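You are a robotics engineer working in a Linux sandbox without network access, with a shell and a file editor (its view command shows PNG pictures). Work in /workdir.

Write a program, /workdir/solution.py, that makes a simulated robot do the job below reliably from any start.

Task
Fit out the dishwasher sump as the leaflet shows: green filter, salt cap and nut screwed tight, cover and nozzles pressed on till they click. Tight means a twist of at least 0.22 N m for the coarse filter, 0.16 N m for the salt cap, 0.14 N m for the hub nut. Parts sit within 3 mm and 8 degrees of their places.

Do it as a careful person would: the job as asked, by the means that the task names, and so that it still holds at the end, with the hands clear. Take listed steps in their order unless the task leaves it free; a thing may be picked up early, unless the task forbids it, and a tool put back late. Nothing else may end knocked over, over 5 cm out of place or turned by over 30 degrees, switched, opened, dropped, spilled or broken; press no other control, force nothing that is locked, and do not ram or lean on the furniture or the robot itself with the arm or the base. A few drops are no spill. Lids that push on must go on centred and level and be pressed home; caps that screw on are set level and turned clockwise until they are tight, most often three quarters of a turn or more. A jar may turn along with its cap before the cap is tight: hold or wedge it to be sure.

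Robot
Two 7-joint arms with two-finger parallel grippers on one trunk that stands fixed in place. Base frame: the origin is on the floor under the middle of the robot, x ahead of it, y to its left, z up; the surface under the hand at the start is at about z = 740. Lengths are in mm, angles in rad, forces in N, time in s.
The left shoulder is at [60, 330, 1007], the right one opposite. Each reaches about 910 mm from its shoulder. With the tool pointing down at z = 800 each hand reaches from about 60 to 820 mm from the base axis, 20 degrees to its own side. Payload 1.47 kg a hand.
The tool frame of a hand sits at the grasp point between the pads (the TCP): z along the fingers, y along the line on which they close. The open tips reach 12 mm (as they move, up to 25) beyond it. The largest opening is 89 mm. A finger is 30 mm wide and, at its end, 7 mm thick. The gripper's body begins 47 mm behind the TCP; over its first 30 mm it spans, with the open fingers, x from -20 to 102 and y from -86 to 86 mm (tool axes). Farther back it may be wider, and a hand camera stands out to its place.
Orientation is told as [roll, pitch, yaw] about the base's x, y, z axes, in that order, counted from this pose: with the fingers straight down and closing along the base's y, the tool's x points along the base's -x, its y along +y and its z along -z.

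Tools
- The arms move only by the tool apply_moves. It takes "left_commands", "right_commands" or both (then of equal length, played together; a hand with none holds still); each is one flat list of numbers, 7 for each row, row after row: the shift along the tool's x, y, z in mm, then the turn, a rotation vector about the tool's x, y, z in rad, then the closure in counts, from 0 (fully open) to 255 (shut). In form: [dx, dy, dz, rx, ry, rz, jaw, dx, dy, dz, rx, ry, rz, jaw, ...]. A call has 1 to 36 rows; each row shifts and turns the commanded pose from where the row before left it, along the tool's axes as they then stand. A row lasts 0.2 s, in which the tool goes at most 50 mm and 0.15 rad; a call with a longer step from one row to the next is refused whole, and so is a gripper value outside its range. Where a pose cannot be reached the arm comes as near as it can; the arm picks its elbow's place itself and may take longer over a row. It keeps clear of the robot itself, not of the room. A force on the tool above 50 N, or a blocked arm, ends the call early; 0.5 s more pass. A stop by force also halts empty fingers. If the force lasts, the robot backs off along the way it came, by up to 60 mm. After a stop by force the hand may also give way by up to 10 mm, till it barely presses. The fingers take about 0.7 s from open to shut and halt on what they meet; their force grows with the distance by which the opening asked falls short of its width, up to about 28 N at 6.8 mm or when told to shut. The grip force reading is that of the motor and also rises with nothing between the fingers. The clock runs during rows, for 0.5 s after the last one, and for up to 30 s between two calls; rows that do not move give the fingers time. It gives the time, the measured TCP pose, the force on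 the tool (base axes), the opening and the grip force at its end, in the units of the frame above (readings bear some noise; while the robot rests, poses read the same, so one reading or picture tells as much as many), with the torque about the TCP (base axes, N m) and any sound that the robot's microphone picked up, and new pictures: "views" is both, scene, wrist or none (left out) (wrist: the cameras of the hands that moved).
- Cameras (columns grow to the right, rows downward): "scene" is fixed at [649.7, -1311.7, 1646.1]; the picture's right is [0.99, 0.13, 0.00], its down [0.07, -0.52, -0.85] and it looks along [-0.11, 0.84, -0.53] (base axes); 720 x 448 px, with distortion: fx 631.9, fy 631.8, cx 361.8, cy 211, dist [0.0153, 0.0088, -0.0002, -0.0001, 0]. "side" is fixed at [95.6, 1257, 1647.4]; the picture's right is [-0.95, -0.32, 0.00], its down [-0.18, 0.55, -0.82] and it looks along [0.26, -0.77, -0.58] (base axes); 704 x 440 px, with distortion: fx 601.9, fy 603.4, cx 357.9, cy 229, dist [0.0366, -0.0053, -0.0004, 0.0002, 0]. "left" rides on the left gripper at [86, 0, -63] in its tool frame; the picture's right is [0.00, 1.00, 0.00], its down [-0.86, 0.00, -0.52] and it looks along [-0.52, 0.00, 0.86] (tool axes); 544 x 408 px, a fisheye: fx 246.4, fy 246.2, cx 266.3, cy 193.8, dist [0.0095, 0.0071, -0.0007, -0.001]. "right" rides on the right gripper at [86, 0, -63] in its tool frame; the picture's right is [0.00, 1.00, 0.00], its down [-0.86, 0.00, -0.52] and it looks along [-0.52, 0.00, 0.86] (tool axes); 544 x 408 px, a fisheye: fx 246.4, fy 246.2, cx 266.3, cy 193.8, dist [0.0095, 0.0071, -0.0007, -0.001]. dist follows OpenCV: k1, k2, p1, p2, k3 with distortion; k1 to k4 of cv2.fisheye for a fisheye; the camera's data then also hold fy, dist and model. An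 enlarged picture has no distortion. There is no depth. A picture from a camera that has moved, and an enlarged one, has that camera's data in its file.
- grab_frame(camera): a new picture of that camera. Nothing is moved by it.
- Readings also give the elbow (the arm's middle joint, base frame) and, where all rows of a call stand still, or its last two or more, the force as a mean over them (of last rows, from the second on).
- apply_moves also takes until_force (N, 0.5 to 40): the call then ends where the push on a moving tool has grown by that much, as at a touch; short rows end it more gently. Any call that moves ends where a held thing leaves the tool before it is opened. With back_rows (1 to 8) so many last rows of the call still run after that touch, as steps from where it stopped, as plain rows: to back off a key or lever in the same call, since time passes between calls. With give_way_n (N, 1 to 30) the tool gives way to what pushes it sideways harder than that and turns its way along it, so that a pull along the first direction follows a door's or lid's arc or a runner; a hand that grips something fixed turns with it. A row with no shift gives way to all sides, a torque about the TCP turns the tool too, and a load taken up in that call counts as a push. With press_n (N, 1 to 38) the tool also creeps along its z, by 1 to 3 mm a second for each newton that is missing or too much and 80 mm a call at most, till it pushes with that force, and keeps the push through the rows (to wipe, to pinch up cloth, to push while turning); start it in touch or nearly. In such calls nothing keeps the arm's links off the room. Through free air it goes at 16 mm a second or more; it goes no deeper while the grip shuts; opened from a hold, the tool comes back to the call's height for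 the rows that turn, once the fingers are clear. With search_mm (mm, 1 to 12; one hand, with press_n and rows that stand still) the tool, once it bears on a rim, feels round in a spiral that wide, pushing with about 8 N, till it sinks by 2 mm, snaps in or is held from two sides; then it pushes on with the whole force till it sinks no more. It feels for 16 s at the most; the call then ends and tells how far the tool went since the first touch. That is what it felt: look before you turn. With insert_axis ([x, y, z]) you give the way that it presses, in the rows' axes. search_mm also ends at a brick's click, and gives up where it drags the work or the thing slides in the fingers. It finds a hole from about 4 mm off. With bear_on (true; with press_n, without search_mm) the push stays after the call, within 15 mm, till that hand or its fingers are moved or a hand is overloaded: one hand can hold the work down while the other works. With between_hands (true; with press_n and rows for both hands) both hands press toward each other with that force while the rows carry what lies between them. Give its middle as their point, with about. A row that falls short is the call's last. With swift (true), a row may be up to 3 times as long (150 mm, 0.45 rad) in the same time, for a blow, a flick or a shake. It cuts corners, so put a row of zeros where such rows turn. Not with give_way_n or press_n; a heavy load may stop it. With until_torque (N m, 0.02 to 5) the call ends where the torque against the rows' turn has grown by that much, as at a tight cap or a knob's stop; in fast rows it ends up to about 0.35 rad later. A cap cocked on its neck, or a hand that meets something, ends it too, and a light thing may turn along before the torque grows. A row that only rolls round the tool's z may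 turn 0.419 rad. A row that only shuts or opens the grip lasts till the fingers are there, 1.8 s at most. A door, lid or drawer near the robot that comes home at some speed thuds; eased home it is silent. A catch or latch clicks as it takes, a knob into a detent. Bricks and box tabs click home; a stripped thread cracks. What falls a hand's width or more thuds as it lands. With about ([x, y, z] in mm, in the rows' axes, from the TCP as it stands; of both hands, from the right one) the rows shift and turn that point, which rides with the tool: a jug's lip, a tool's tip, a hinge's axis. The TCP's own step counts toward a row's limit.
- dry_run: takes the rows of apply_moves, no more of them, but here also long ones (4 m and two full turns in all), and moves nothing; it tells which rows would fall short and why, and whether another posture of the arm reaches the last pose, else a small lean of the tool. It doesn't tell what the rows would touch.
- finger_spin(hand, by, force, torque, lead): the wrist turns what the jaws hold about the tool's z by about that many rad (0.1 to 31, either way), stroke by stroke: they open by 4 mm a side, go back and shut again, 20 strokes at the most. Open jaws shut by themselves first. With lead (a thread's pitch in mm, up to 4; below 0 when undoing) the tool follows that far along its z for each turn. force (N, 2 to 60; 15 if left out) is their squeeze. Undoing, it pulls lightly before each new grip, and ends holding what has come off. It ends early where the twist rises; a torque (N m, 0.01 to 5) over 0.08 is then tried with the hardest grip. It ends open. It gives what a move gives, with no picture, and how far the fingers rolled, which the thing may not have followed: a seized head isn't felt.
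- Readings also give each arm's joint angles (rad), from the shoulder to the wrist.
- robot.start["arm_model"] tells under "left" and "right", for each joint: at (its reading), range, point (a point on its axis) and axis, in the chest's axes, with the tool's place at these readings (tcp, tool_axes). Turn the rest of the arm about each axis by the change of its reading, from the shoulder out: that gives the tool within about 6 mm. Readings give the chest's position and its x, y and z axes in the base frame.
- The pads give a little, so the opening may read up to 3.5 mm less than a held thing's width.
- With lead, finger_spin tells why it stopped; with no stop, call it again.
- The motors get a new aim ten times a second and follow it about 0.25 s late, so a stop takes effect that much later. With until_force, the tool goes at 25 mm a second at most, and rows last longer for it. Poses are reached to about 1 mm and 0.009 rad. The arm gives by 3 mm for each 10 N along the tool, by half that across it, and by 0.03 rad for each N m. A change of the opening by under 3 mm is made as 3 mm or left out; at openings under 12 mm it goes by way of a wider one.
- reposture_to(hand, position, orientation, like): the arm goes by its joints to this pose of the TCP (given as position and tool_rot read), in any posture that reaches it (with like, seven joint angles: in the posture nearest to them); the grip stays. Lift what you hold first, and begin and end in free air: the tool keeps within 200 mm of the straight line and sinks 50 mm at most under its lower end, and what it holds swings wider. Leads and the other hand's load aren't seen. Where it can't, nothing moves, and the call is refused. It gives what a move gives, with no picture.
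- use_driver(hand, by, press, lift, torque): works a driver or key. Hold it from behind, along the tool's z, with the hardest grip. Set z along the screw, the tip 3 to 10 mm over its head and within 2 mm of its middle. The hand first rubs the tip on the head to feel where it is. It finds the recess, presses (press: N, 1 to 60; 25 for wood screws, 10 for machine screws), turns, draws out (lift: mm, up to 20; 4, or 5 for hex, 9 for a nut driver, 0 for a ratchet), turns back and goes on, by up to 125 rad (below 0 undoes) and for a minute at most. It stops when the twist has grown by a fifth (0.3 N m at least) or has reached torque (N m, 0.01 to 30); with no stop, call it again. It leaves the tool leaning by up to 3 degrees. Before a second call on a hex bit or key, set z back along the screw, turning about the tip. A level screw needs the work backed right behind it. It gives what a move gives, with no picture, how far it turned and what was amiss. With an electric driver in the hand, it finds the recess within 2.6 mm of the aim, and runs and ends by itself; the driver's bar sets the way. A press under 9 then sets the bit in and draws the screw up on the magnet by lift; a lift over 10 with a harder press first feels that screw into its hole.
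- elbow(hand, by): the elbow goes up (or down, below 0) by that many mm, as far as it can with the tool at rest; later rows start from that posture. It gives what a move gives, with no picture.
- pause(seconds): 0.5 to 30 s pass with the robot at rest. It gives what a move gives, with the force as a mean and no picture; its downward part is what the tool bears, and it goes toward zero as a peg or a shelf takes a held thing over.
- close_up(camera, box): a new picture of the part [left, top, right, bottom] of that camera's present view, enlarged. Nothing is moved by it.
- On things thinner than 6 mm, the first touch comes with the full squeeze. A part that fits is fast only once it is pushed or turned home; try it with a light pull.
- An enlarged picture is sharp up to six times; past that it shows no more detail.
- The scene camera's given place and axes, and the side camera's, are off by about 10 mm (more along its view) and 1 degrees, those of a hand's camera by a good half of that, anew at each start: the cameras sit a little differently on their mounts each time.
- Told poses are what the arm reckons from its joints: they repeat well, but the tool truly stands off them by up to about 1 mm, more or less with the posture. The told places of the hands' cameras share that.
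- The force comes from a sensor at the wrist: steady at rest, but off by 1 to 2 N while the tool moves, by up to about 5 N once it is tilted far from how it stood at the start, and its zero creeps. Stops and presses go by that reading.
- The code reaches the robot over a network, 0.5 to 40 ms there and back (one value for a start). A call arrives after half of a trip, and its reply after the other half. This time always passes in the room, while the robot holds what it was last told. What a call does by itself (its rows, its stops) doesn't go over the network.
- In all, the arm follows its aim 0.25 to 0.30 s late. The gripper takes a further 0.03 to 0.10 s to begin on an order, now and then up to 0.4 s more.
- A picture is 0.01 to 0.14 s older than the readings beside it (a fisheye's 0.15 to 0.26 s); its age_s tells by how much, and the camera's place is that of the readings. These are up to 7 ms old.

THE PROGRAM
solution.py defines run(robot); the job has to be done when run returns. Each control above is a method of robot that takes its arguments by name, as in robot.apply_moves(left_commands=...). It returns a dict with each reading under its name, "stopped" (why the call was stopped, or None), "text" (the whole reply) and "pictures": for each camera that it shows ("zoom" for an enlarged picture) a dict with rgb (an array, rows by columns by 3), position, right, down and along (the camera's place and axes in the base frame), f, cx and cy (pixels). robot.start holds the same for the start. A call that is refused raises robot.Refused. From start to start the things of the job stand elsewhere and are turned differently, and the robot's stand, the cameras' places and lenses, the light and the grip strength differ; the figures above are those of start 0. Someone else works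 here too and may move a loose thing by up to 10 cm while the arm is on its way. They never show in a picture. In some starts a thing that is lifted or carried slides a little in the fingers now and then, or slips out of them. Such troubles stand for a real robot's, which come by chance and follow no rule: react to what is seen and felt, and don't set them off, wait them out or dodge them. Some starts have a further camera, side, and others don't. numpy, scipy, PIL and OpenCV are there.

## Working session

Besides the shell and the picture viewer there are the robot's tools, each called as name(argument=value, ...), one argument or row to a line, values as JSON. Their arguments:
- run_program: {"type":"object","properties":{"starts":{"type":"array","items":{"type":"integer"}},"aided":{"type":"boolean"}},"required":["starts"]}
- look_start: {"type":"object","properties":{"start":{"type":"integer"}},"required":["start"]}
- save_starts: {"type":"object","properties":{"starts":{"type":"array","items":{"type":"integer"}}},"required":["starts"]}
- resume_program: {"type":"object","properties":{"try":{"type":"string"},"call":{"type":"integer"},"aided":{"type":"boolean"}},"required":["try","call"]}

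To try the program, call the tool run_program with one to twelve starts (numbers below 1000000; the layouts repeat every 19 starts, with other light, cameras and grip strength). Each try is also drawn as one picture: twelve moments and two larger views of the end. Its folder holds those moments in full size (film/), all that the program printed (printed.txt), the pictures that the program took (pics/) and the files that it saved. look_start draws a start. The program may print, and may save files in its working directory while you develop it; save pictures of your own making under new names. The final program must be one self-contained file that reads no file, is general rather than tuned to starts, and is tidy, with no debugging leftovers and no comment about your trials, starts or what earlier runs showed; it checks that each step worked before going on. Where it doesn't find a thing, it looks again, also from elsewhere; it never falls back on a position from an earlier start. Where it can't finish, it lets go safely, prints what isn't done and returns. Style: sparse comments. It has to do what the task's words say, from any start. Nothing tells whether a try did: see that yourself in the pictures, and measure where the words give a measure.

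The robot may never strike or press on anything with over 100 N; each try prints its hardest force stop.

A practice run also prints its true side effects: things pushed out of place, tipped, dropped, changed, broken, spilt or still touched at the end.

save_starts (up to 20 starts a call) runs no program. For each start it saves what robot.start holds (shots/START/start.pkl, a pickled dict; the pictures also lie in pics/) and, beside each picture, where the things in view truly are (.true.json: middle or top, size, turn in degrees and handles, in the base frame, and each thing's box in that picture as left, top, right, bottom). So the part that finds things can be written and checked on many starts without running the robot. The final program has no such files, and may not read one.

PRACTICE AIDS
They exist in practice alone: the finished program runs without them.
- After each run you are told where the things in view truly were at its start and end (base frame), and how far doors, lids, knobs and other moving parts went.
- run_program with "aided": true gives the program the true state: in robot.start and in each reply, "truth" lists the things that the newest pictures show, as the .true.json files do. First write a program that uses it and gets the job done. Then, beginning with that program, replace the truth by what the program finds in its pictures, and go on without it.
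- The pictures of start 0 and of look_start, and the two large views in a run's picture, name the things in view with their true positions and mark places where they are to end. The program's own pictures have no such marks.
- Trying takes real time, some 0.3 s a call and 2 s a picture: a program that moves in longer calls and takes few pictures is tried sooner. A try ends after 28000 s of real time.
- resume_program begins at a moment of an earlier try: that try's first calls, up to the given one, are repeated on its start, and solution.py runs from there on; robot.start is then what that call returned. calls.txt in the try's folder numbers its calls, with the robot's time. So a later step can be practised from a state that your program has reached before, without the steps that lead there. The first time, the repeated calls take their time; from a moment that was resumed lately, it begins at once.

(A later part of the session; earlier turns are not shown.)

View /tmp/a.png

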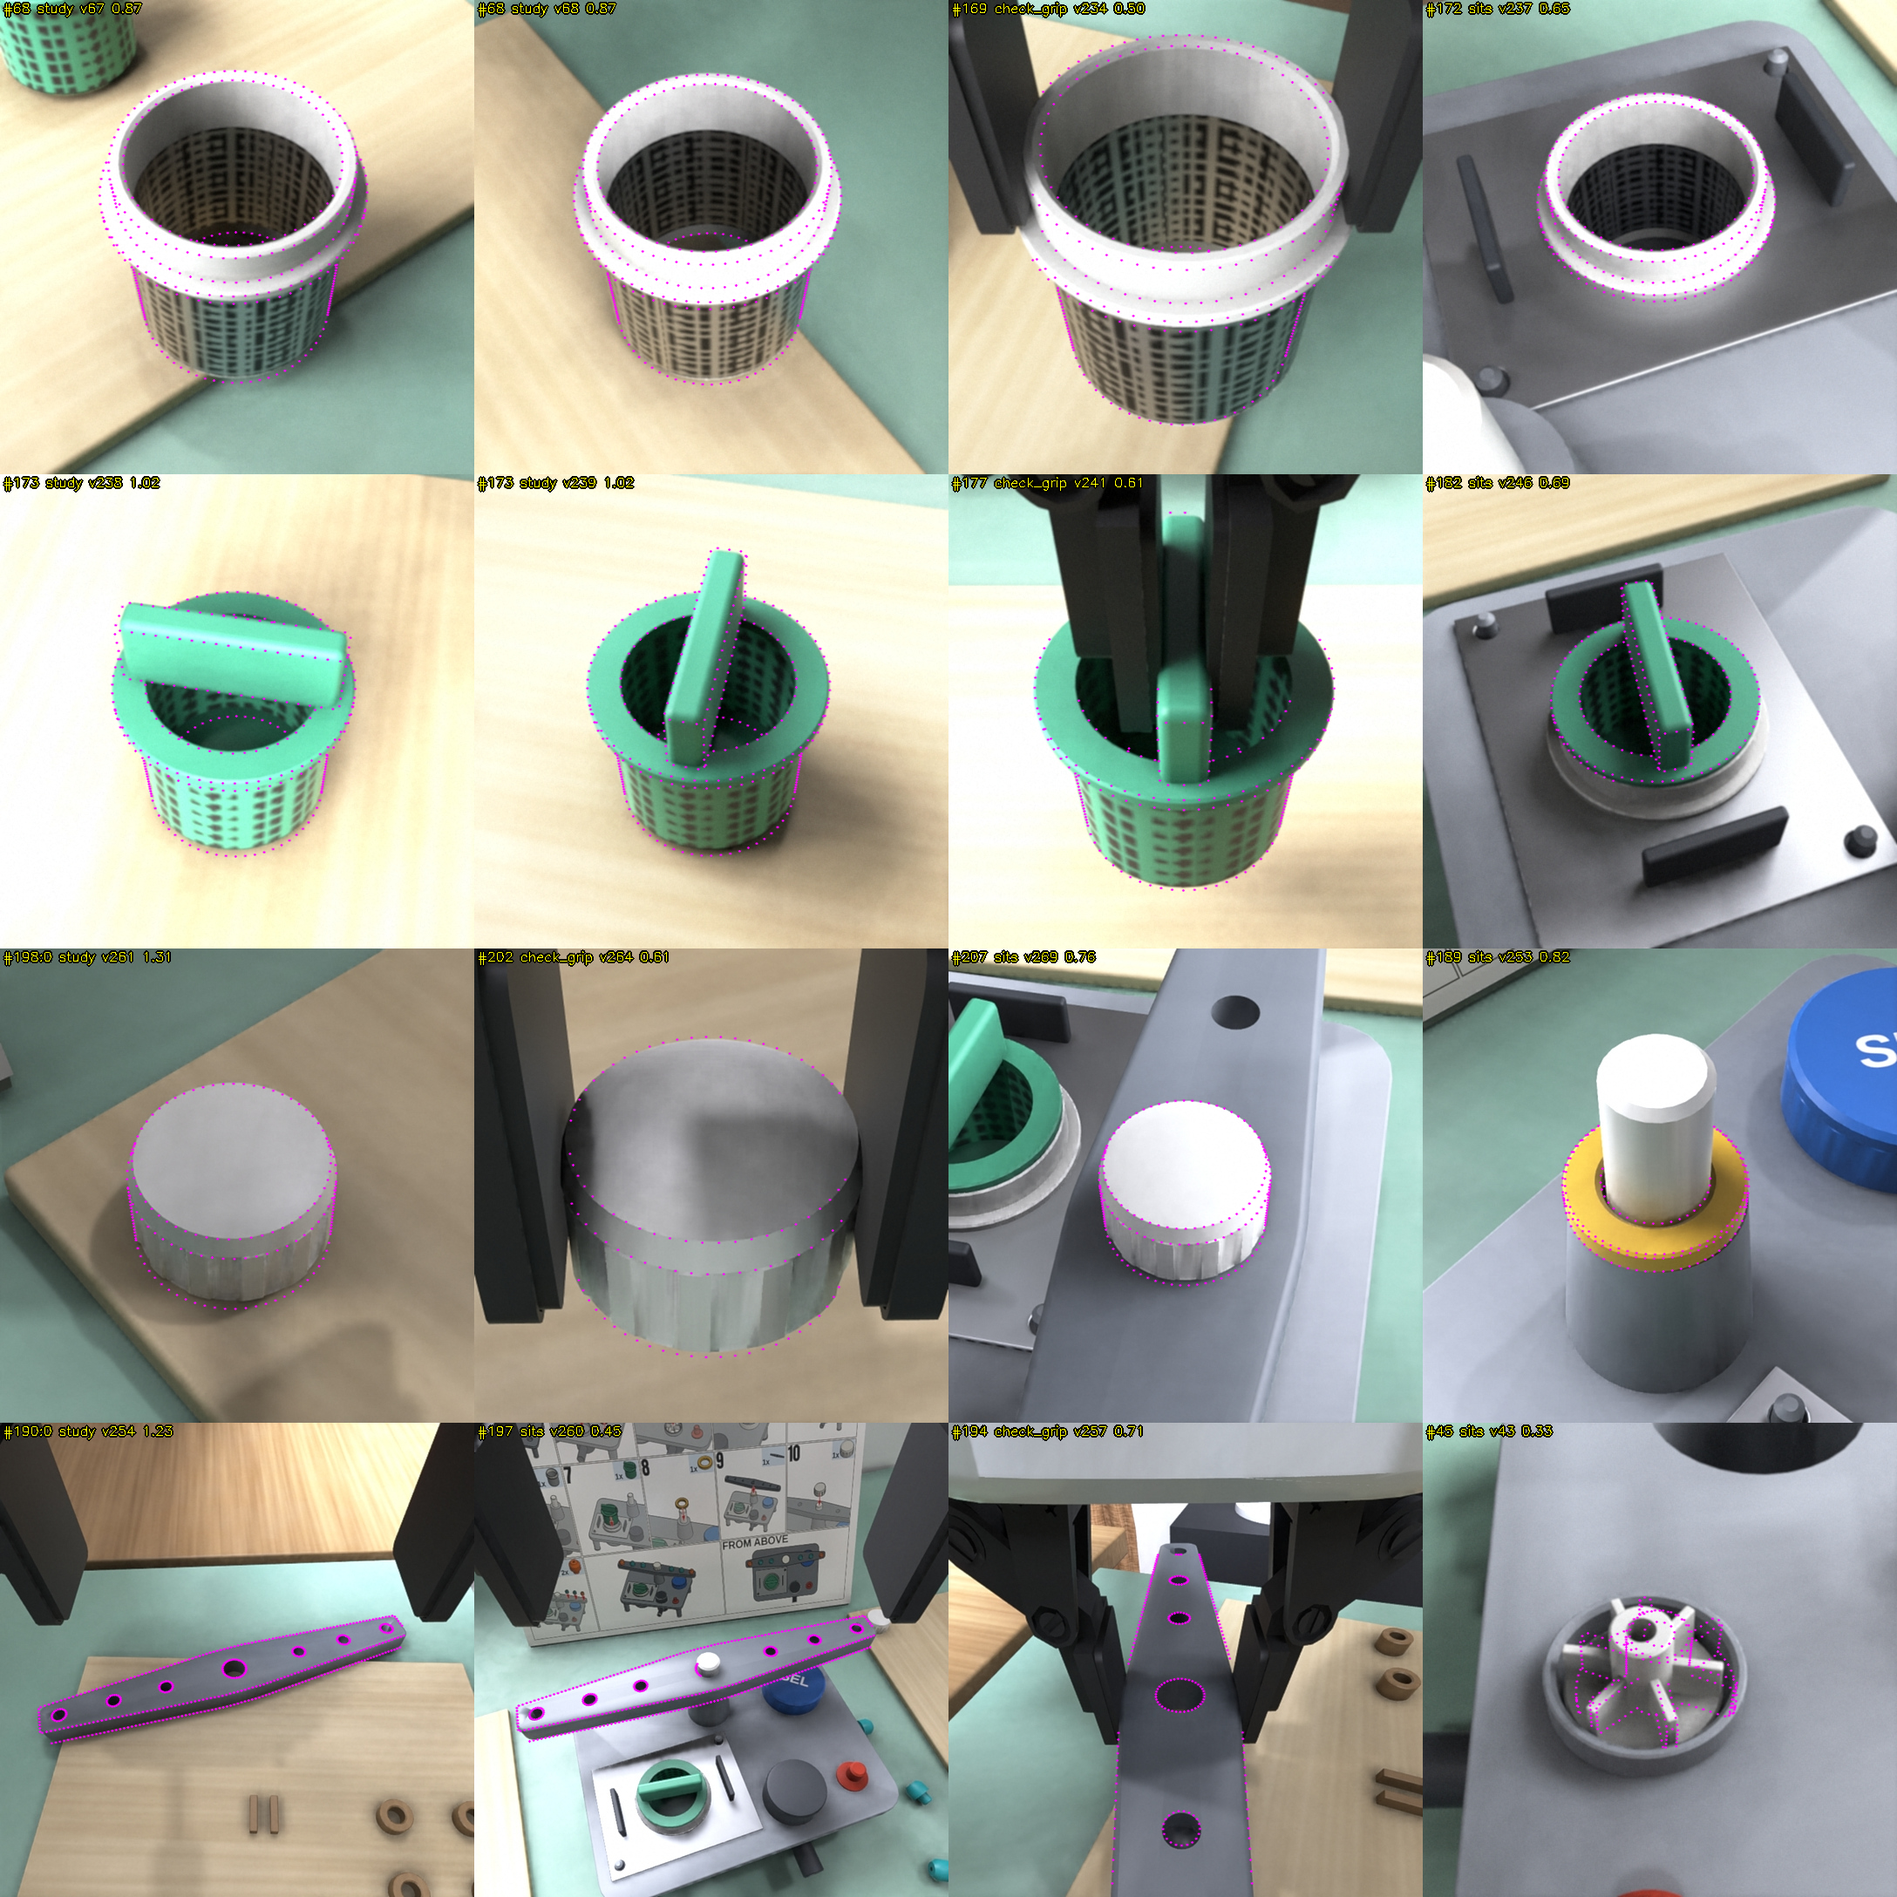

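```bash
cd /workdir && sed -n '/===== teal/,$p' runs/041_start0/log.txt | sed 's/right joints allow a turn about the tool.s z of: \[[^]]*\]//; s/left joints allow a turn about the tool.s z of: \[[^]]*\]//; s/the force on the tool changed.*//' | awk '$1<=1200' | grep -v 'settings\|sight_arm' | cut -c1-175
```

```text
1135 1704.8 ===== teal nozzle cpu 156
1135 1704.8 > study right teal nozzle
1136 1707.5       . r repos 0  [532.8 -74.7 908.7] F [-0.4  0.1 -0.2] Tz -0.01 w 88.4 
1137 1709.0       . r apply 4  [532.3 -73.9 808.3] F [-0.5 -0.1 -0.6] Tz -0.02 w 88.4 
1140 1711.5       . r apply 3  [532.1 -74.7 909. ] F [-0.5  0.3 -0.5] Tz -0.01 w 88.4 
1141 1717.2       . r repos 0  [483.2 -24.6 908.3] F [-0.4 -0.1 -0.5] Tz -0.01 w 88.4 
1142 1718.3       . r apply 2  [483.4 -25.1 862.1] F [-0.4  0.1 -0.3] Tz 0.0 w 88.4 
1144 1719.4     fit#208 study teal nozzle v [270, 271] score 1.56 [526.84 -33.25 749.57] tilt 90.0>-93 yaw 177.2 moved [-0.24  1.12  0.89] [-5.1   4.94 22.8 ]
1144 1719.4     fit#209 settle teal nozzle v [270, 271] score 0.76 [526.84 -33.25 749.56] tilt 90.0>-93 yaw 177.5 moved [-0.   -0.    0.57] [-0.    0.   -0.01]
1144 1719.4 < study True cpu 0.8
1144 1719.4 > detour  teal nozzle 
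1144 1719.4 < detour <right cost 5.0 [526.13 -49.57 770.  ] tilt 40.1>-93 yaw -92.5 w 18+12 q [ 0.38  0.5   0.    2.09  1.28  0.66 -2.24]> <right cost 3.0 [ 600.   -205.34  77
1144 1719.4 > pick teal nozzle <right cost 5.0 [526.13 -49.57 770.  ] tilt 40.1>-93 yaw -92.5 w 18+12 q [ 0.38  0.5   0.    2.09  1.28  0.66 -2.24]>
1145 1728.0       . r apply 1  [483.5 -25.  862.4] F [-0.5  0.  -0.3] Tz 0.0 w 30.4 
1146 1729.1       . r apply 2  [482.7 -24.5 909.5] F [-0.7 -0.1 -0.9] Tz -0.01 w 30.4 
1147 1730.9       . r repos 0  [525.2 -50.2 909.8] F [-0.7 -0.1 -0.4] Tz -0.06 w 30.4 
1148 1732.4       . r apply 4  [525.5 -50.3 810.2] F [-0.7  0.  -0.4] Tz -0.06 w 30.4 
1149 1734.8       . r apply 9 {'until_force': 6} [525.8 -49.9 770. ] F [-0.6  0.1 -0.3] Tz -0.05 w 30.4 
1151 1735.9     fit#210 pick teal nozzle v [272] score 0.79 [526.64 -33.   749.48] tilt 90.0>-92 yaw 177.0 moved [-0.19  0.25 -0.09] [ 0.03 -0.    0.04]
1152 1736.9       . r apply 1  [525.6 -49.9 770.1] F [-0.6  0.  -0.3] Tz -0.06 w 17.7 
1153 1738.5       . r apply 4  [525.3 -49.7 805.1] F [-0.6  0.1 -0.5] Tz -0.05 w 17.7 
1155 1739.6     fit#211 check_grip teal nozzle v [273] score 0.82 [526.61 -32.91 784.4 ] tilt 89.9>-92 yaw 178.8 moved [ 0.15 -0.05  0.03] [-0.2   0.11  0.05]
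1155 1739.6 > put_down right <right cost 3.0 [ 600.   -205.34  778.76] tilt 40.1>-90 yaw -90.0 w 18+12 q [-0.02  0.6   0.03  1.88  0.92  0.91 -2.25]>
1156 1740.9       . r apply 3  [524.9 -50.2 904.2] F [-0.6  0.2 -0.8] Tz -0.05 w 17.7 
1157 1742.0       . r repos 0  [ 600.1 -206.1  906. ] F [-0.5  0.4 -0.4] Tz -0.04 w 17.7 
1158 1744.2       . r apply 4  [ 599.7 -206.3  808.8] F [-0.6  0.1 -0.5] Tz -0.05 w 17.7 
1159 1747.2       . r apply 11 {'until_force': 4} [ 599.5 -206.3  778. ] F [-0.5  0.5  0.1] Tz -0.07 w 17.7  / stopped in row 11 (right hand): 
1160 1748.1       . r apply 1  [ 599.4 -206.3  777.9] F [-0.7  0.4 -0.4] Tz -0.07 w 29.6 
1161 1749.3       . r apply 3  [ 599.4 -205.8  807.6] F [-0.5  0.1 -0.5] Tz -0.06 w 29.6 
1161 1749.3 > study right teal nozzle
1162 1750.5       . r apply 1  [ 599.4 -205.9  807.7] F [-0.4  0.2 -0.5] Tz -0.04 w 88.7 
1163 1752.4       . r repos 0  [ 590.1 -194.6  823.9] F [-0.3  0.2 -0.4] Tz -0.01 w 88.7 
1166 1756.2       . r repos 0  [ 606.8 -192.9  823.7] F [-0.5  0.1 -0.3] Tz 0.0 w 88.7 
1168 1757.3     fit#212 study teal nozzle v [274, 275] score 1.47 [ 599.63 -189.21  757.57] tilt 90.1>-90 yaw 179.6 moved [-0.33  0.3   0.16] [0.42 5.04 0.13]
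1168 1757.3     fit#213 settle teal nozzle v [274, 275] score 0.72 [ 599.63 -189.21  757.55] tilt 90.0>-90 yaw 180.0 moved [-0.   -0.    0.54] [ 0.05 -0.   -0.02]
1168 1757.3 < study True cpu 0.7
1168 1757.3 > pick teal nozzle <right cost 1.5 [ 599.78 -216.54  775.66] tilt 4.1>-90 yaw 90.3 w 18+12 q [0.19 0.53 0.   1.92 0.11 0.69 1.67]>
1169 1759.3       . r apply 1  [ 606.7 -192.9  823.7] F [-0.5  0.  -0.5] Tz 0.0 w 30.4 
1170 1762.5       . r repos 0  [ 599.4 -217.5  816. ] F [-0.5  0.1 -0.5] Tz -0.01 w 30.4 
1171 1764.9       . r apply 9 {'until_force': 6} [ 599.4 -217.7  775.9] F [-0.5 -0.1 -0.4] Tz 0.0 w 30.4 
1173 1766.0     fit#214 pick teal nozzle v [276] score 0.80 [ 600.05 -189.47  757.4 ] tilt 89.9>-90 yaw -179.0 moved [ 0.41 -0.27 -0.12] [-0.16  0.   -0.07]
1174 1767.1       . r apply 1  [ 599.3 -217.8  776.1] F [-0.4 -0.2 -0.4] Tz 0.0 w 17.7 
1175 1768.4       . r apply 4  [ 599.1 -217.6  810.9] F [-0.4  0.1 -0.6] Tz -0.01 w 17.7 
1177 1769.6     fit#215 check_grip teal nozzle v [277] score 0.76 [ 599.96 -189.37  791.84] tilt 89.9>-90 yaw -179.0 moved [0.14 0.   0.04] [0.02 0.   0.09]
1177 1769.6 > plug right
1178 1771.2       . r apply 4  [ 598.5 -218.   936. ] F [-0.5 -0.1 -0.7] Tz 0.0 w 17.7 
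1179 1772.9       . r repos 0  [544.9 -22.7 936.1] F [-0.8 -0.2 -0.7] Tz 0.06 w 17.7 
1180 1774.7       . r repos 0  [492.  174.4 935.3] F [-1.1 -0.5 -0.3] Tz 0.09 w 17.7 
1181 1775.8       . r apply 2  [492.  174.9 910.1] F [-1.1 -0.4 -0.5] Tz 0.08 w 17.7 
1183 1777.0     fit#216 check_grip teal nozzle v [278] score 0.78 [511.06 173.31 882.7 ] tilt 0.2>104 yaw -16.2 moved [-0.19  0.04  0.31] [-0.05 -0.06  0.  ]
1185 1778.5       . r apply 4  [556.8 166.9 909.5] F [-1.2 -0.2 -0.6] Tz 0.04 w 17.7 
1187 1779.7     fit#221 plug socket v [279, 280] score 0.90 [575.32 165.86 852.6 ] tilt 0.0>168 yaw -16.1 moved [-0.45 -0.09  0.98] [-0.   -0.02  0.  ]
1188 1780.7       . r apply 2  [556.2 163.6 897.1] F [-1.1 -0.3 -0.4] Tz 0.05 w 17.7 
1189 1781.4       . r apply 1  [556.3 163.3 894.8] F [-1.1 -0.3 -0.3] Tz 0.06 w 17.7 
1190 1782.2       . r apply 1  [556.3 163.4 892.8] F [-1.1 -0.3 -0.6] Tz 0.06 w 17.7 
1191 1783.0       . r apply 1  [556.3 163.5 891. ] F [-1.4 -0.4 -0.6] Tz 0.08 w 17.7 
1192 1783.7       . r apply 1  [556.5 163.5 889.6] F [-1.1 -0.3 -0.4] Tz 0.05 w 17.7 
1193 1785.2       . r apply 1  [555.6 163.2 887.6] F [-1.2 -0.6  1.8] Tz 0.06 w 17.7 
1194 1786.0       . r apply 1  [555.9 163.2 887.2] F [-1.7 -1.1  4.6] Tz 0.05 w 17.7 
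1195 1787.6       . r apply 5 {'press_n': 3.6} [556.4 163.6 887.3] F [-0.8 -1.3  2.9] Tz 0.06 w 17.7 
1196 1789.1       . r apply 5 {'press_n': 3.6} [556.1 165.8 887. ] F [-0.9 -1.5  3.2] Tz 0.03 w 17.7 
1197 1790.7       . r apply 5 {'press_n': 3.6} [555.8 167.7 885.3] F [-1.1 -2.6  2.3] Tz 0.05 w 17.7 
1198 1792.2       . r apply 5 {'press_n': 7.6} [556.5 167.5 883.8] F [-1.7 -3.6  6.3] Tz 0.03 w 17.7 
1199 1793.8       . r apply 5 {'press_n': 16.6} [557.6 167.5 877. ] F [-1.9 -4.7 10.8] Tz -0.03 w 17.7  / heard: snap
1200 1794.5       . r apply 1  [557.7 167.5 877.3] F [-1.4 -4.3  8.9] Tz -0.02 w 17.7 
```

```bash
cd /workdir; wc -l src/*; cat mk.sh
```

```text
  220 src/a_geom.py
   91 src/b_parts.py
  114 src/c2_spot.py
  152 src/c_vision.py
  306 src/d_arm.py
  155 src/e_plan.py
  234 src/f_robot.py
  423 src/g_job.py
 1695 total
#!/bin/sh
# mk.sh [final] : builds solution.py
cd /workdir
F="src/a_geom.py src/b_parts.py src/c_vision.py src/c2_spot.py src/d_arm.py src/e_plan.py src/f_robot.py src/g_job.py"
if [ "$1" = final ]; then ./build.sh $F; else ./build.sh $F dev/hook.py; fi
```

```bash
cd /workdir; cat src/a_geom* src/b_parts*
```

```text
import collections
import copy
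import functools
import itertools

import cv2
import numpy as np
from scipy import ndimage
from scipy.spatial.transform import Rotation

X, Y, Z = np.eye(3)
DOWN = np.diag([-1.0, 1.0, -1.0])
TAU = 2 * np.pi


# ---------------------------------------------------------------- geometry

def unit(v):
    v = np.asarray(v, float)
    return v / (np.linalg.norm(v, axis=-1, keepdims=True) + 1e-12)


def norm(v):
    return float(np.linalg.norm(v))


def turn(v):
    return cv2.Rodrigues(np.asarray(v, float))[0]


def turn_of(R):
    return Rotation.from_matrix(R).as_rotvec()


def angle(a, b):
    return float(np.arccos(np.clip(unit(a) @ unit(b), -1, 1)))


def swing(a, b):
    """The shortest rotation that takes direction a to direction b."""
    axis = np.cross(a, b)
    if norm(axis) < 1e-9:
        axis = np.cross(a, X if abs(a[0]) < 0.9 else Y)
    return turn(unit(axis) * angle(a, b))


def heading(a):
    return np.array([np.cos(a), np.sin(a), 0.0])


def bearing(v):
    return float(np.arctan2(v[1], v[0]))


def wrap(a, period=TAU):
    return (a + period / 2) % period - period / 2


class Pose:
    def __init__(self, p=(0, 0, 0), R=None):
        self.p = np.array(p, float)
        self.R = np.eye(3) if R is None else np.array(R, float)

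    def __matmul__(self, other):
        return Pose(self(other.p), self.R @ other.R)

    def __call__(self, points):
        return np.asarray(points, float) @ self.R.T + self.p

    def __add__(self, shift):
        return Pose(self.p + shift, self.R)

    def local(self, points):
        return (np.asarray(points, float) - self.p) @ self.R

    def inv(self):
        return Pose(-self.R.T @ self.p, self.R.T)

    def turned(self, R, about):
        return Pose(about + R @ (self.p - about), R @ self.R)

    def spun(self, a):
        return Pose(self.p, self.R @ turn(a * Z))

    @property
    def axis(self):
        return self.R[:, 2]

    @property
    def yaw(self):
        return bearing(self.R[:, 0])


def segment(a, b, step):
    a, b = np.asarray(a, float), np.asarray(b, float)
    n = max(1, int(norm(b - a) / step + 0.37))
    return a + np.outer((np.arange(n) + 0.5) / n, b - a), np.tile(unit(b - a), (n, 1))


def circle(at, r, step):
    a = np.linspace(0, TAU, max(12, int(TAU * r / step)), endpoint=False)
    ring = np.c_[np.cos(a), np.sin(a), 0 * a]
    return np.asarray(at, float) + r * ring, np.cross(Z, ring)


class Turned:
    """A solid of revolution, from its (radius, height) outline."""

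    def __init__(self, outline, at=(0, 0, 0)):
        self.outline, self.at = np.array(outline, float), np.array(at, float)
        r, low, high = self.outline[:, 0].max(), self.outline[:, 1].min(), self.outline[:, 1].max()
        self.bounds = self.at + [[-r, -r, low], [r, r, high]]

    def first_hit(self, starts, rays):
        (r, z), (dr, dz) = self.outline.T, (np.roll(self.outline, -1, 0) - self.outline).T
        ox, oy, oz = (starts - self.at).T[..., None]
        ux, uy, uz = rays.T[..., None]
        m, n = dz * r + dr * (oz - z), dr * uz
        a = dz ** 2 * (ux ** 2 + uy ** 2) - n ** 2 + 1e-12
        b = dz ** 2 * (ox * ux + oy * uy) - m * n
        root = np.sqrt(np.maximum(b * b - a * (dz ** 2 * (ox ** 2 + oy ** 2) - m ** 2), 0))
        t = np.stack([(-b - root) / a, (-b + root) / a])
        across, up = np.hypot(ox + t * ux, oy + t * uy) - r, oz + t * uz - z
        share = (across * dr + up * dz) / (dr ** 2 + dz ** 2)
        real = (t > 0) & (share >= 0) & (share <= 1) & (np.abs(across * dz - up * dr) < 0.01)
        return np.where(real, t, np.inf).min((0, 2))

    def creases(self, step):
        return [circle(self.at + z * Z, r, step) for r, z in self.outline if r > 0]

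    def limbs(self, eye, step):
        e = eye - self.at
        found = []
        for (r1, z1), (r2, z2) in zip(self.outline, self.outline[1:]):
            if z2 - z1 < 1.5 or min(r1, r2) == 0:
                continue
            c = (r1 + (r2 - r1) / (z2 - z1) * (e[2] - z1)) / (np.hypot(e[0], e[1]) + 1e-9)
            for side in (-1, 1) if abs(c) < 0.97 else ():
                u = heading(bearing(e) + side * np.arccos(c))
                found.append(segment(self.at + r1 * u + z1 * Z, self.at + r2 * u + z2 * Z, step / 2))
        return found


class Slab:
    """A convex, anticlockwise polygon extruded along z; `posts` if its upright edges are sharp."""

    def __init__(self, outline, bottom, top, posts=True):
        self.outline, self.bottom, self.top, self.posts = np.array(outline, float), bottom, top, posts
        self.bounds = np.array([[*self.outline.min(0), bottom], [*self.outline.max(0), top]])
        corners = np.c_[self.outline, np.zeros(len(self.outline))]
        sides = unit(np.cross(np.roll(corners, -1, 0) - corners, Z))
        self.normals = np.r_[sides, [Z, -Z]]
        self.offsets = np.r_[(sides * corners).sum(1), top, -bottom]

    def first_hit(self, starts, rays):
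        slope = rays @ self.normals.T + 1e-12
        t = (self.offsets - starts @ self.normals.T) / slope
        enter, leave = np.where(slope < 0, t, 0).max(1), np.where(slope > 0, t, np.inf).min(1)
        return np.where(leave > enter, enter, np.inf)

    def creases(self, step):
        found = []
        for a, b in zip(self.outline, np.roll(self.outline, -1, 0)):
            found += [segment([*a, z], [*b, z], step) for z in (self.bottom, self.top)]
            if self.posts and self.top - self.bottom > 3:
                found.append(segment([*a, self.bottom], [*a, self.top], step))
        return found

    def limbs(self, eye, step):
        return []


def block(centre, size, bottom, top, yaw=0.0):
    corners = np.array([[-1, -1], [1, -1], [1, 1], [-1, 1]]) * np.array(size) / 2 + centre
    return Slab(corners @ turn(yaw * Z)[:2, :2].T, bottom, top)


class Shape:
    """A union of solids, with the edges that a camera sees of it.

    `rims` are (x, y, z, r) of holes, and `bulk` are rough solids that only take up room.
    """

    def __init__(self, solids, rims=(), step=2.0, bulk=()):
        self.solids, self.rims, self.bulk, self.step = solids, rims, list(bulk), step
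        lines = [line for solid in solids for line in solid.creases(step)]
        lines += [circle(rim[:3], rim[3], step / 2) for rim in rims]
        self.points, self.tangents = (np.concatenate(part) for part in zip(*lines))
        self.centre = (self.points.min(0) + self.points.max(0)) / 2
        self.radius = float(np.linalg.norm(self.points - self.centre, axis=1).max())
        extent = np.concatenate([self.points] + [solid.bounds for solid in solids + self.bulk])
        self.corners = np.array(list(itertools.product(*zip(extent.min(0), extent.max(0)))))

    def first_hit(self, starts, rays):
        nearest = np.full(len(rays), np.inf)
        starts = np.broadcast_to(starts, rays.shape)
        for solid in self.solids + self.bulk:
            off = solid.bounds.mean(0) - starts
            miss = (off ** 2).sum(1) - np.maximum((off * rays).sum(1), 0) ** 2
            near = miss < ((solid.bounds[1] - solid.bounds[0]) ** 2).sum() / 4
            if near.any():
                nearest[near] = np.minimum(nearest[near], solid.first_hit(starts[near], rays[near]))
        return nearest

    def hides(self, points, eye):
        reach = np.linalg.norm(points - eye, axis=1)
        return self.first_hit(eye, (points - eye) / reach[:, None]) < reach - 0.4

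    def relief(self, pose, xs, ys):
        """The height of its top over a grid; -inf beside it."""
        sky = pose.p[2] + 1000
        starts = np.stack(np.meshgrid(xs, ys, [sky], indexing="ij"), -1).reshape(-1, 3)
        return sky - self.first_hit(pose.local(starts), np.tile(-pose.R[2], (len(starts), 1))).reshape(len(xs), -1)

    def edges(self, eye):
        lines = [(self.points, self.tangents)]
        lines += [line for solid in self.solids for line in solid.limbs(eye, self.step)]
        points, tangents = (np.concatenate(part) for part in zip(*lines))
        seen = ~self.hides(points, eye) & (np.abs((unit(points - eye) * tangents).sum(1)) < 0.95)
        return points[seen], tangents[seen]


# ---------------------------------------------------------------- the things, in mm from each one's underside

TABLE, BOARD, DECK = 740.0, 8.0, 60.0
WELL, DRAIN, PUMP, NECK, TOWER = (-55, -25), (92, -55), (36, -55), (82, 42), (0, 48)
SOCKETS = {"teal": (-55, 55, -95, 95), "orange": (-135, 135)}


class Kind:
    """What a thing looks like, and for a part how it is held and where it goes.

    folds: its symmetry about z (0 if round). tilts: the leans at which it comes to rest, the usual one first.
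    grip: (width, height of the fingertips). waist: (width, height) where it can be pinched when it lies.
    seat: (x, y, z) on the sump. entry: the height over its seat at which it meets the sump.
    thread: (pitch, turns, the twist that it needs, the twist that it is given).
    """

    def __init__(self, name, colour, shape, folds=0, tilts=(0,), grip=None, waist=None, seat=None, entry=0, thread=None):
        self.name, self.colour, self.shape, self.folds, self.tilts = name, colour, shape, folds, np.radians(tilts)
        self.grip, self.waist, self.seat, self.entry, self.thread = grip, waist, seat, entry, thread


def rounded(a, b, r):
    return [(sx * (a - r) + r * np.cos(t), sy * (b - r) + r * np.sin(t))
            for k, (sx, sy) in enumerate([(1, 1), (-1, 1), (-1, -1), (1, -1)])
            for t in np.linspace(k, k + 1, 5) * np.pi / 2]


def peg(r, height, bevel, at=(0, 0, 0), rise=None):
    return Turned([(0, 0), (r, 0), (r, height - (rise or bevel)), (r - bevel, height), (0, height)], at)


def tube(inner, outer, height, at):
    return Turned([(inner, 0), (outer, 0), (outer, height), (inner, height)], at)


SUMP = Kind("sump", "grey", folds=1, shape=Shape(
    [Slab(rounded(124.6, 89.8, 20), DECK - 10, DECK, posts=False),
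     tube(17.5, 20, 8, (*PUMP, DECK)), peg(2.5, 13, 0.7, (*PUMP, DECK)), tube(20.7, 24.2, 15, (*NECK, DECK)),
     Turned([(0, 0), (20, 0), (16, 40), (9, 40), (9, 69.5), (7.5, 71), (0, 71)], (*TOWER, DECK)),
     peg(3, 8, 1.2, (-107, -62, DECK)), peg(3, 8, 1.2, (-3, 12, DECK))],
    [(*WELL, DECK, 28.1), (*DRAIN, DECK, 10.3)], step=3, bulk=[block((36, -100), (22, 34), 0, 45)]))
LEAFLET = Kind("leaflet", "grey", folds=1, shape=Shape(
    [block((15, 0), (30, 412), 0, 1)], step=6,
    bulk=[block((d + 6, 0), (12, 420), 0, min(272, 1.62 * d + 22)) for d in range(0, 200, 12)]))
RAIL_BOARD = Kind("board with rails", "wood", folds=1, shape=Shape(
    [block((0, 0), (320, 260), 0, BOARD)] + [block((100, y), (80, 8), BOARD, 15) for y in (70, -10)], step=5))
COLLAR_BOARD = Kind("board with collars", "wood", folds=1, shape=Shape(
    [block((0, 0), (320, 260), 0, BOARD)] + [tube(6, 10, 9, (x, y, BOARD)) for x in (-75, -125) for y in (5, 50, 95)],
    step=5, bulk=[peg(14, 7, 0.5, (10, 5, BOARD))]))

VALVE = Kind("check valve", "red", Shape([Turned([(0, 0), (8.6, 0), (10, 1.4), (10, 10), (13, 10), (13, 12), (6.5, 15),
                                                  (6.5, 26.5), (5, 28), (0, 28)])], step=1.5),
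             tilts=(0, 114, 71, 180), grip=(13, 16), waist=(26, 11), seat=(*DRAIN, 50), entry=10)
IMPELLER = Kind("impeller", "grey", Shape([Turned([(2.8, 0), (16, 0), (16, 2), (6, 2), (6, 19.4), (5.4, 20), (2.8, 20)])]
                                          + [block((10.25, 0), (10.5, 2), 2, 12, k * TAU / 6) for k in range(6)], step=1.5),
                folds=6, tilts=(0, 90, 140), grip=(12, 13), waist=(32, 6), seat=(*PUMP, DECK), entry=13)
COVER = Kind("pump cover", "grey", Shape([peg(23.4, 25, 1, rise=2.6)]),
             tilts=(0, 90), grip=(47, 11), waist=(47, 12), seat=(*PUMP, 60.5), entry=20)
SALT_CAP = Kind("salt cap", "blue", Shape([peg(28.5, 18, 1.5)]),
                tilts=(0, 90), grip=(57, 6), waist=(57, 9), seat=(*NECK, DECK), entry=15, thread=(4, 1.5, 0.16, 0.32))
PLATE = Kind("sieve plate", "grey", Shape([block((0, 0), (120, 92), 0, 1.8), block((44, 0), (3.4, 35.5), 1.8, 18),
                                           block((-44, 0), (3.4, 35.5), 1.8, 18)],
                                          [(0, 0, 1.8, 28.2), (52, 37, 1.8, 3.8), (-52, -37, 1.8, 3.8)], step=3),
             folds=2, grip=(4, 5), seat=(*WELL, DECK), entry=8)
FINE_FILTER = Kind("fine filter", "grey", Shape([Turned([(24.3, 0), (27, 0), (27, 48), (31, 48), (31, 51), (27.5, 51),
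                                                         (27.5, 60), (24.3, 60)])], step=2.5),
                   tilts=(0, 85), grip=(55, 52), waist=(54, 29), seat=(*WELL, 14), entry=48)
COARSE_FILTER = Kind("coarse filter", "green", Shape([Turned([(0, 0), (22.4, 0), (23.6, 1.2), (23.6, 41), (27.5, 41),
                                                              (27.5, 44), (20, 44), (20, 3), (0, 3)]),
                                                      block((0, 0), (49, 8), 44, 60)], step=2.5),
                     folds=2, tilts=(0, 85), grip=(8, 46), waist=(47, 22), seat=(*WELL, 34), entry=40,
                     thread=(4, 0.75, 0.22, 0.42))
RING = Kind("bearing ring", "yellow", Shape([Turned([(9.4, 0), (15.5, 0), (16, 0.5), (16, 4.5), (15.5, 5), (9.4, 5)])],
                                            step=1.5), grip=(32, 0.5), seat=(*TOWER, 100), entry=31)
SPRAY_ARM = Kind("spray arm", "grey", Shape([Slab([(149, -11.5), (149, 11.5), (15, 22), (-15, 22), (-149, 11.5),
                                                   (-149, -11.5), (-15, -22), (15, -22)], 0, 16, posts=False)],
                                            [(0, 0, 16, 9.35)] + [(x, 0, 16, 5.2) for x in sum(SOCKETS.values(), ())], step=3),
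                 folds=2, grip=(45, 2.5), seat=(*TOWER, 105), entry=26)
NUT = Kind("hub nut", "grey", Shape([peg(15, 16.3, 1, rise=3.2)], step=1.5),
           tilts=(0, 90), grip=(30, 4.5), waist=(30, 8), seat=(*TOWER, 121), entry=10, thread=(2, 4.5, 0.14, 0.26))
TEAL, ORANGE = (Kind(f"{colour} nozzle", colour, Shape([Turned([(0, 0), (3.8, 0), (5, 1.2), (5, 9), (9, 9), (9, 18), (6, 22),
                                                                (0, 22)])], step=1.2),
                     tilts=(90, 64, 0, 180), waist=(18, 13.5), entry=9) for colour in SOCKETS)

SOCKET = Shape([], [(0, 0, 9, 5.2)])

FIXTURES = [SUMP, LEAFLET, COLLAR_BOARD, RAIL_BOARD]
NOZZLES = {TEAL: SOCKETS["teal"], ORANGE: SOCKETS["orange"]}
STEPS = [VALVE, IMPELLER, COVER, SALT_CAP, PLATE, FINE_FILTER, COARSE_FILTER, RING, SPRAY_ARM, NUT] + 4 * [TEAL] + 2 * [ORANGE]
```

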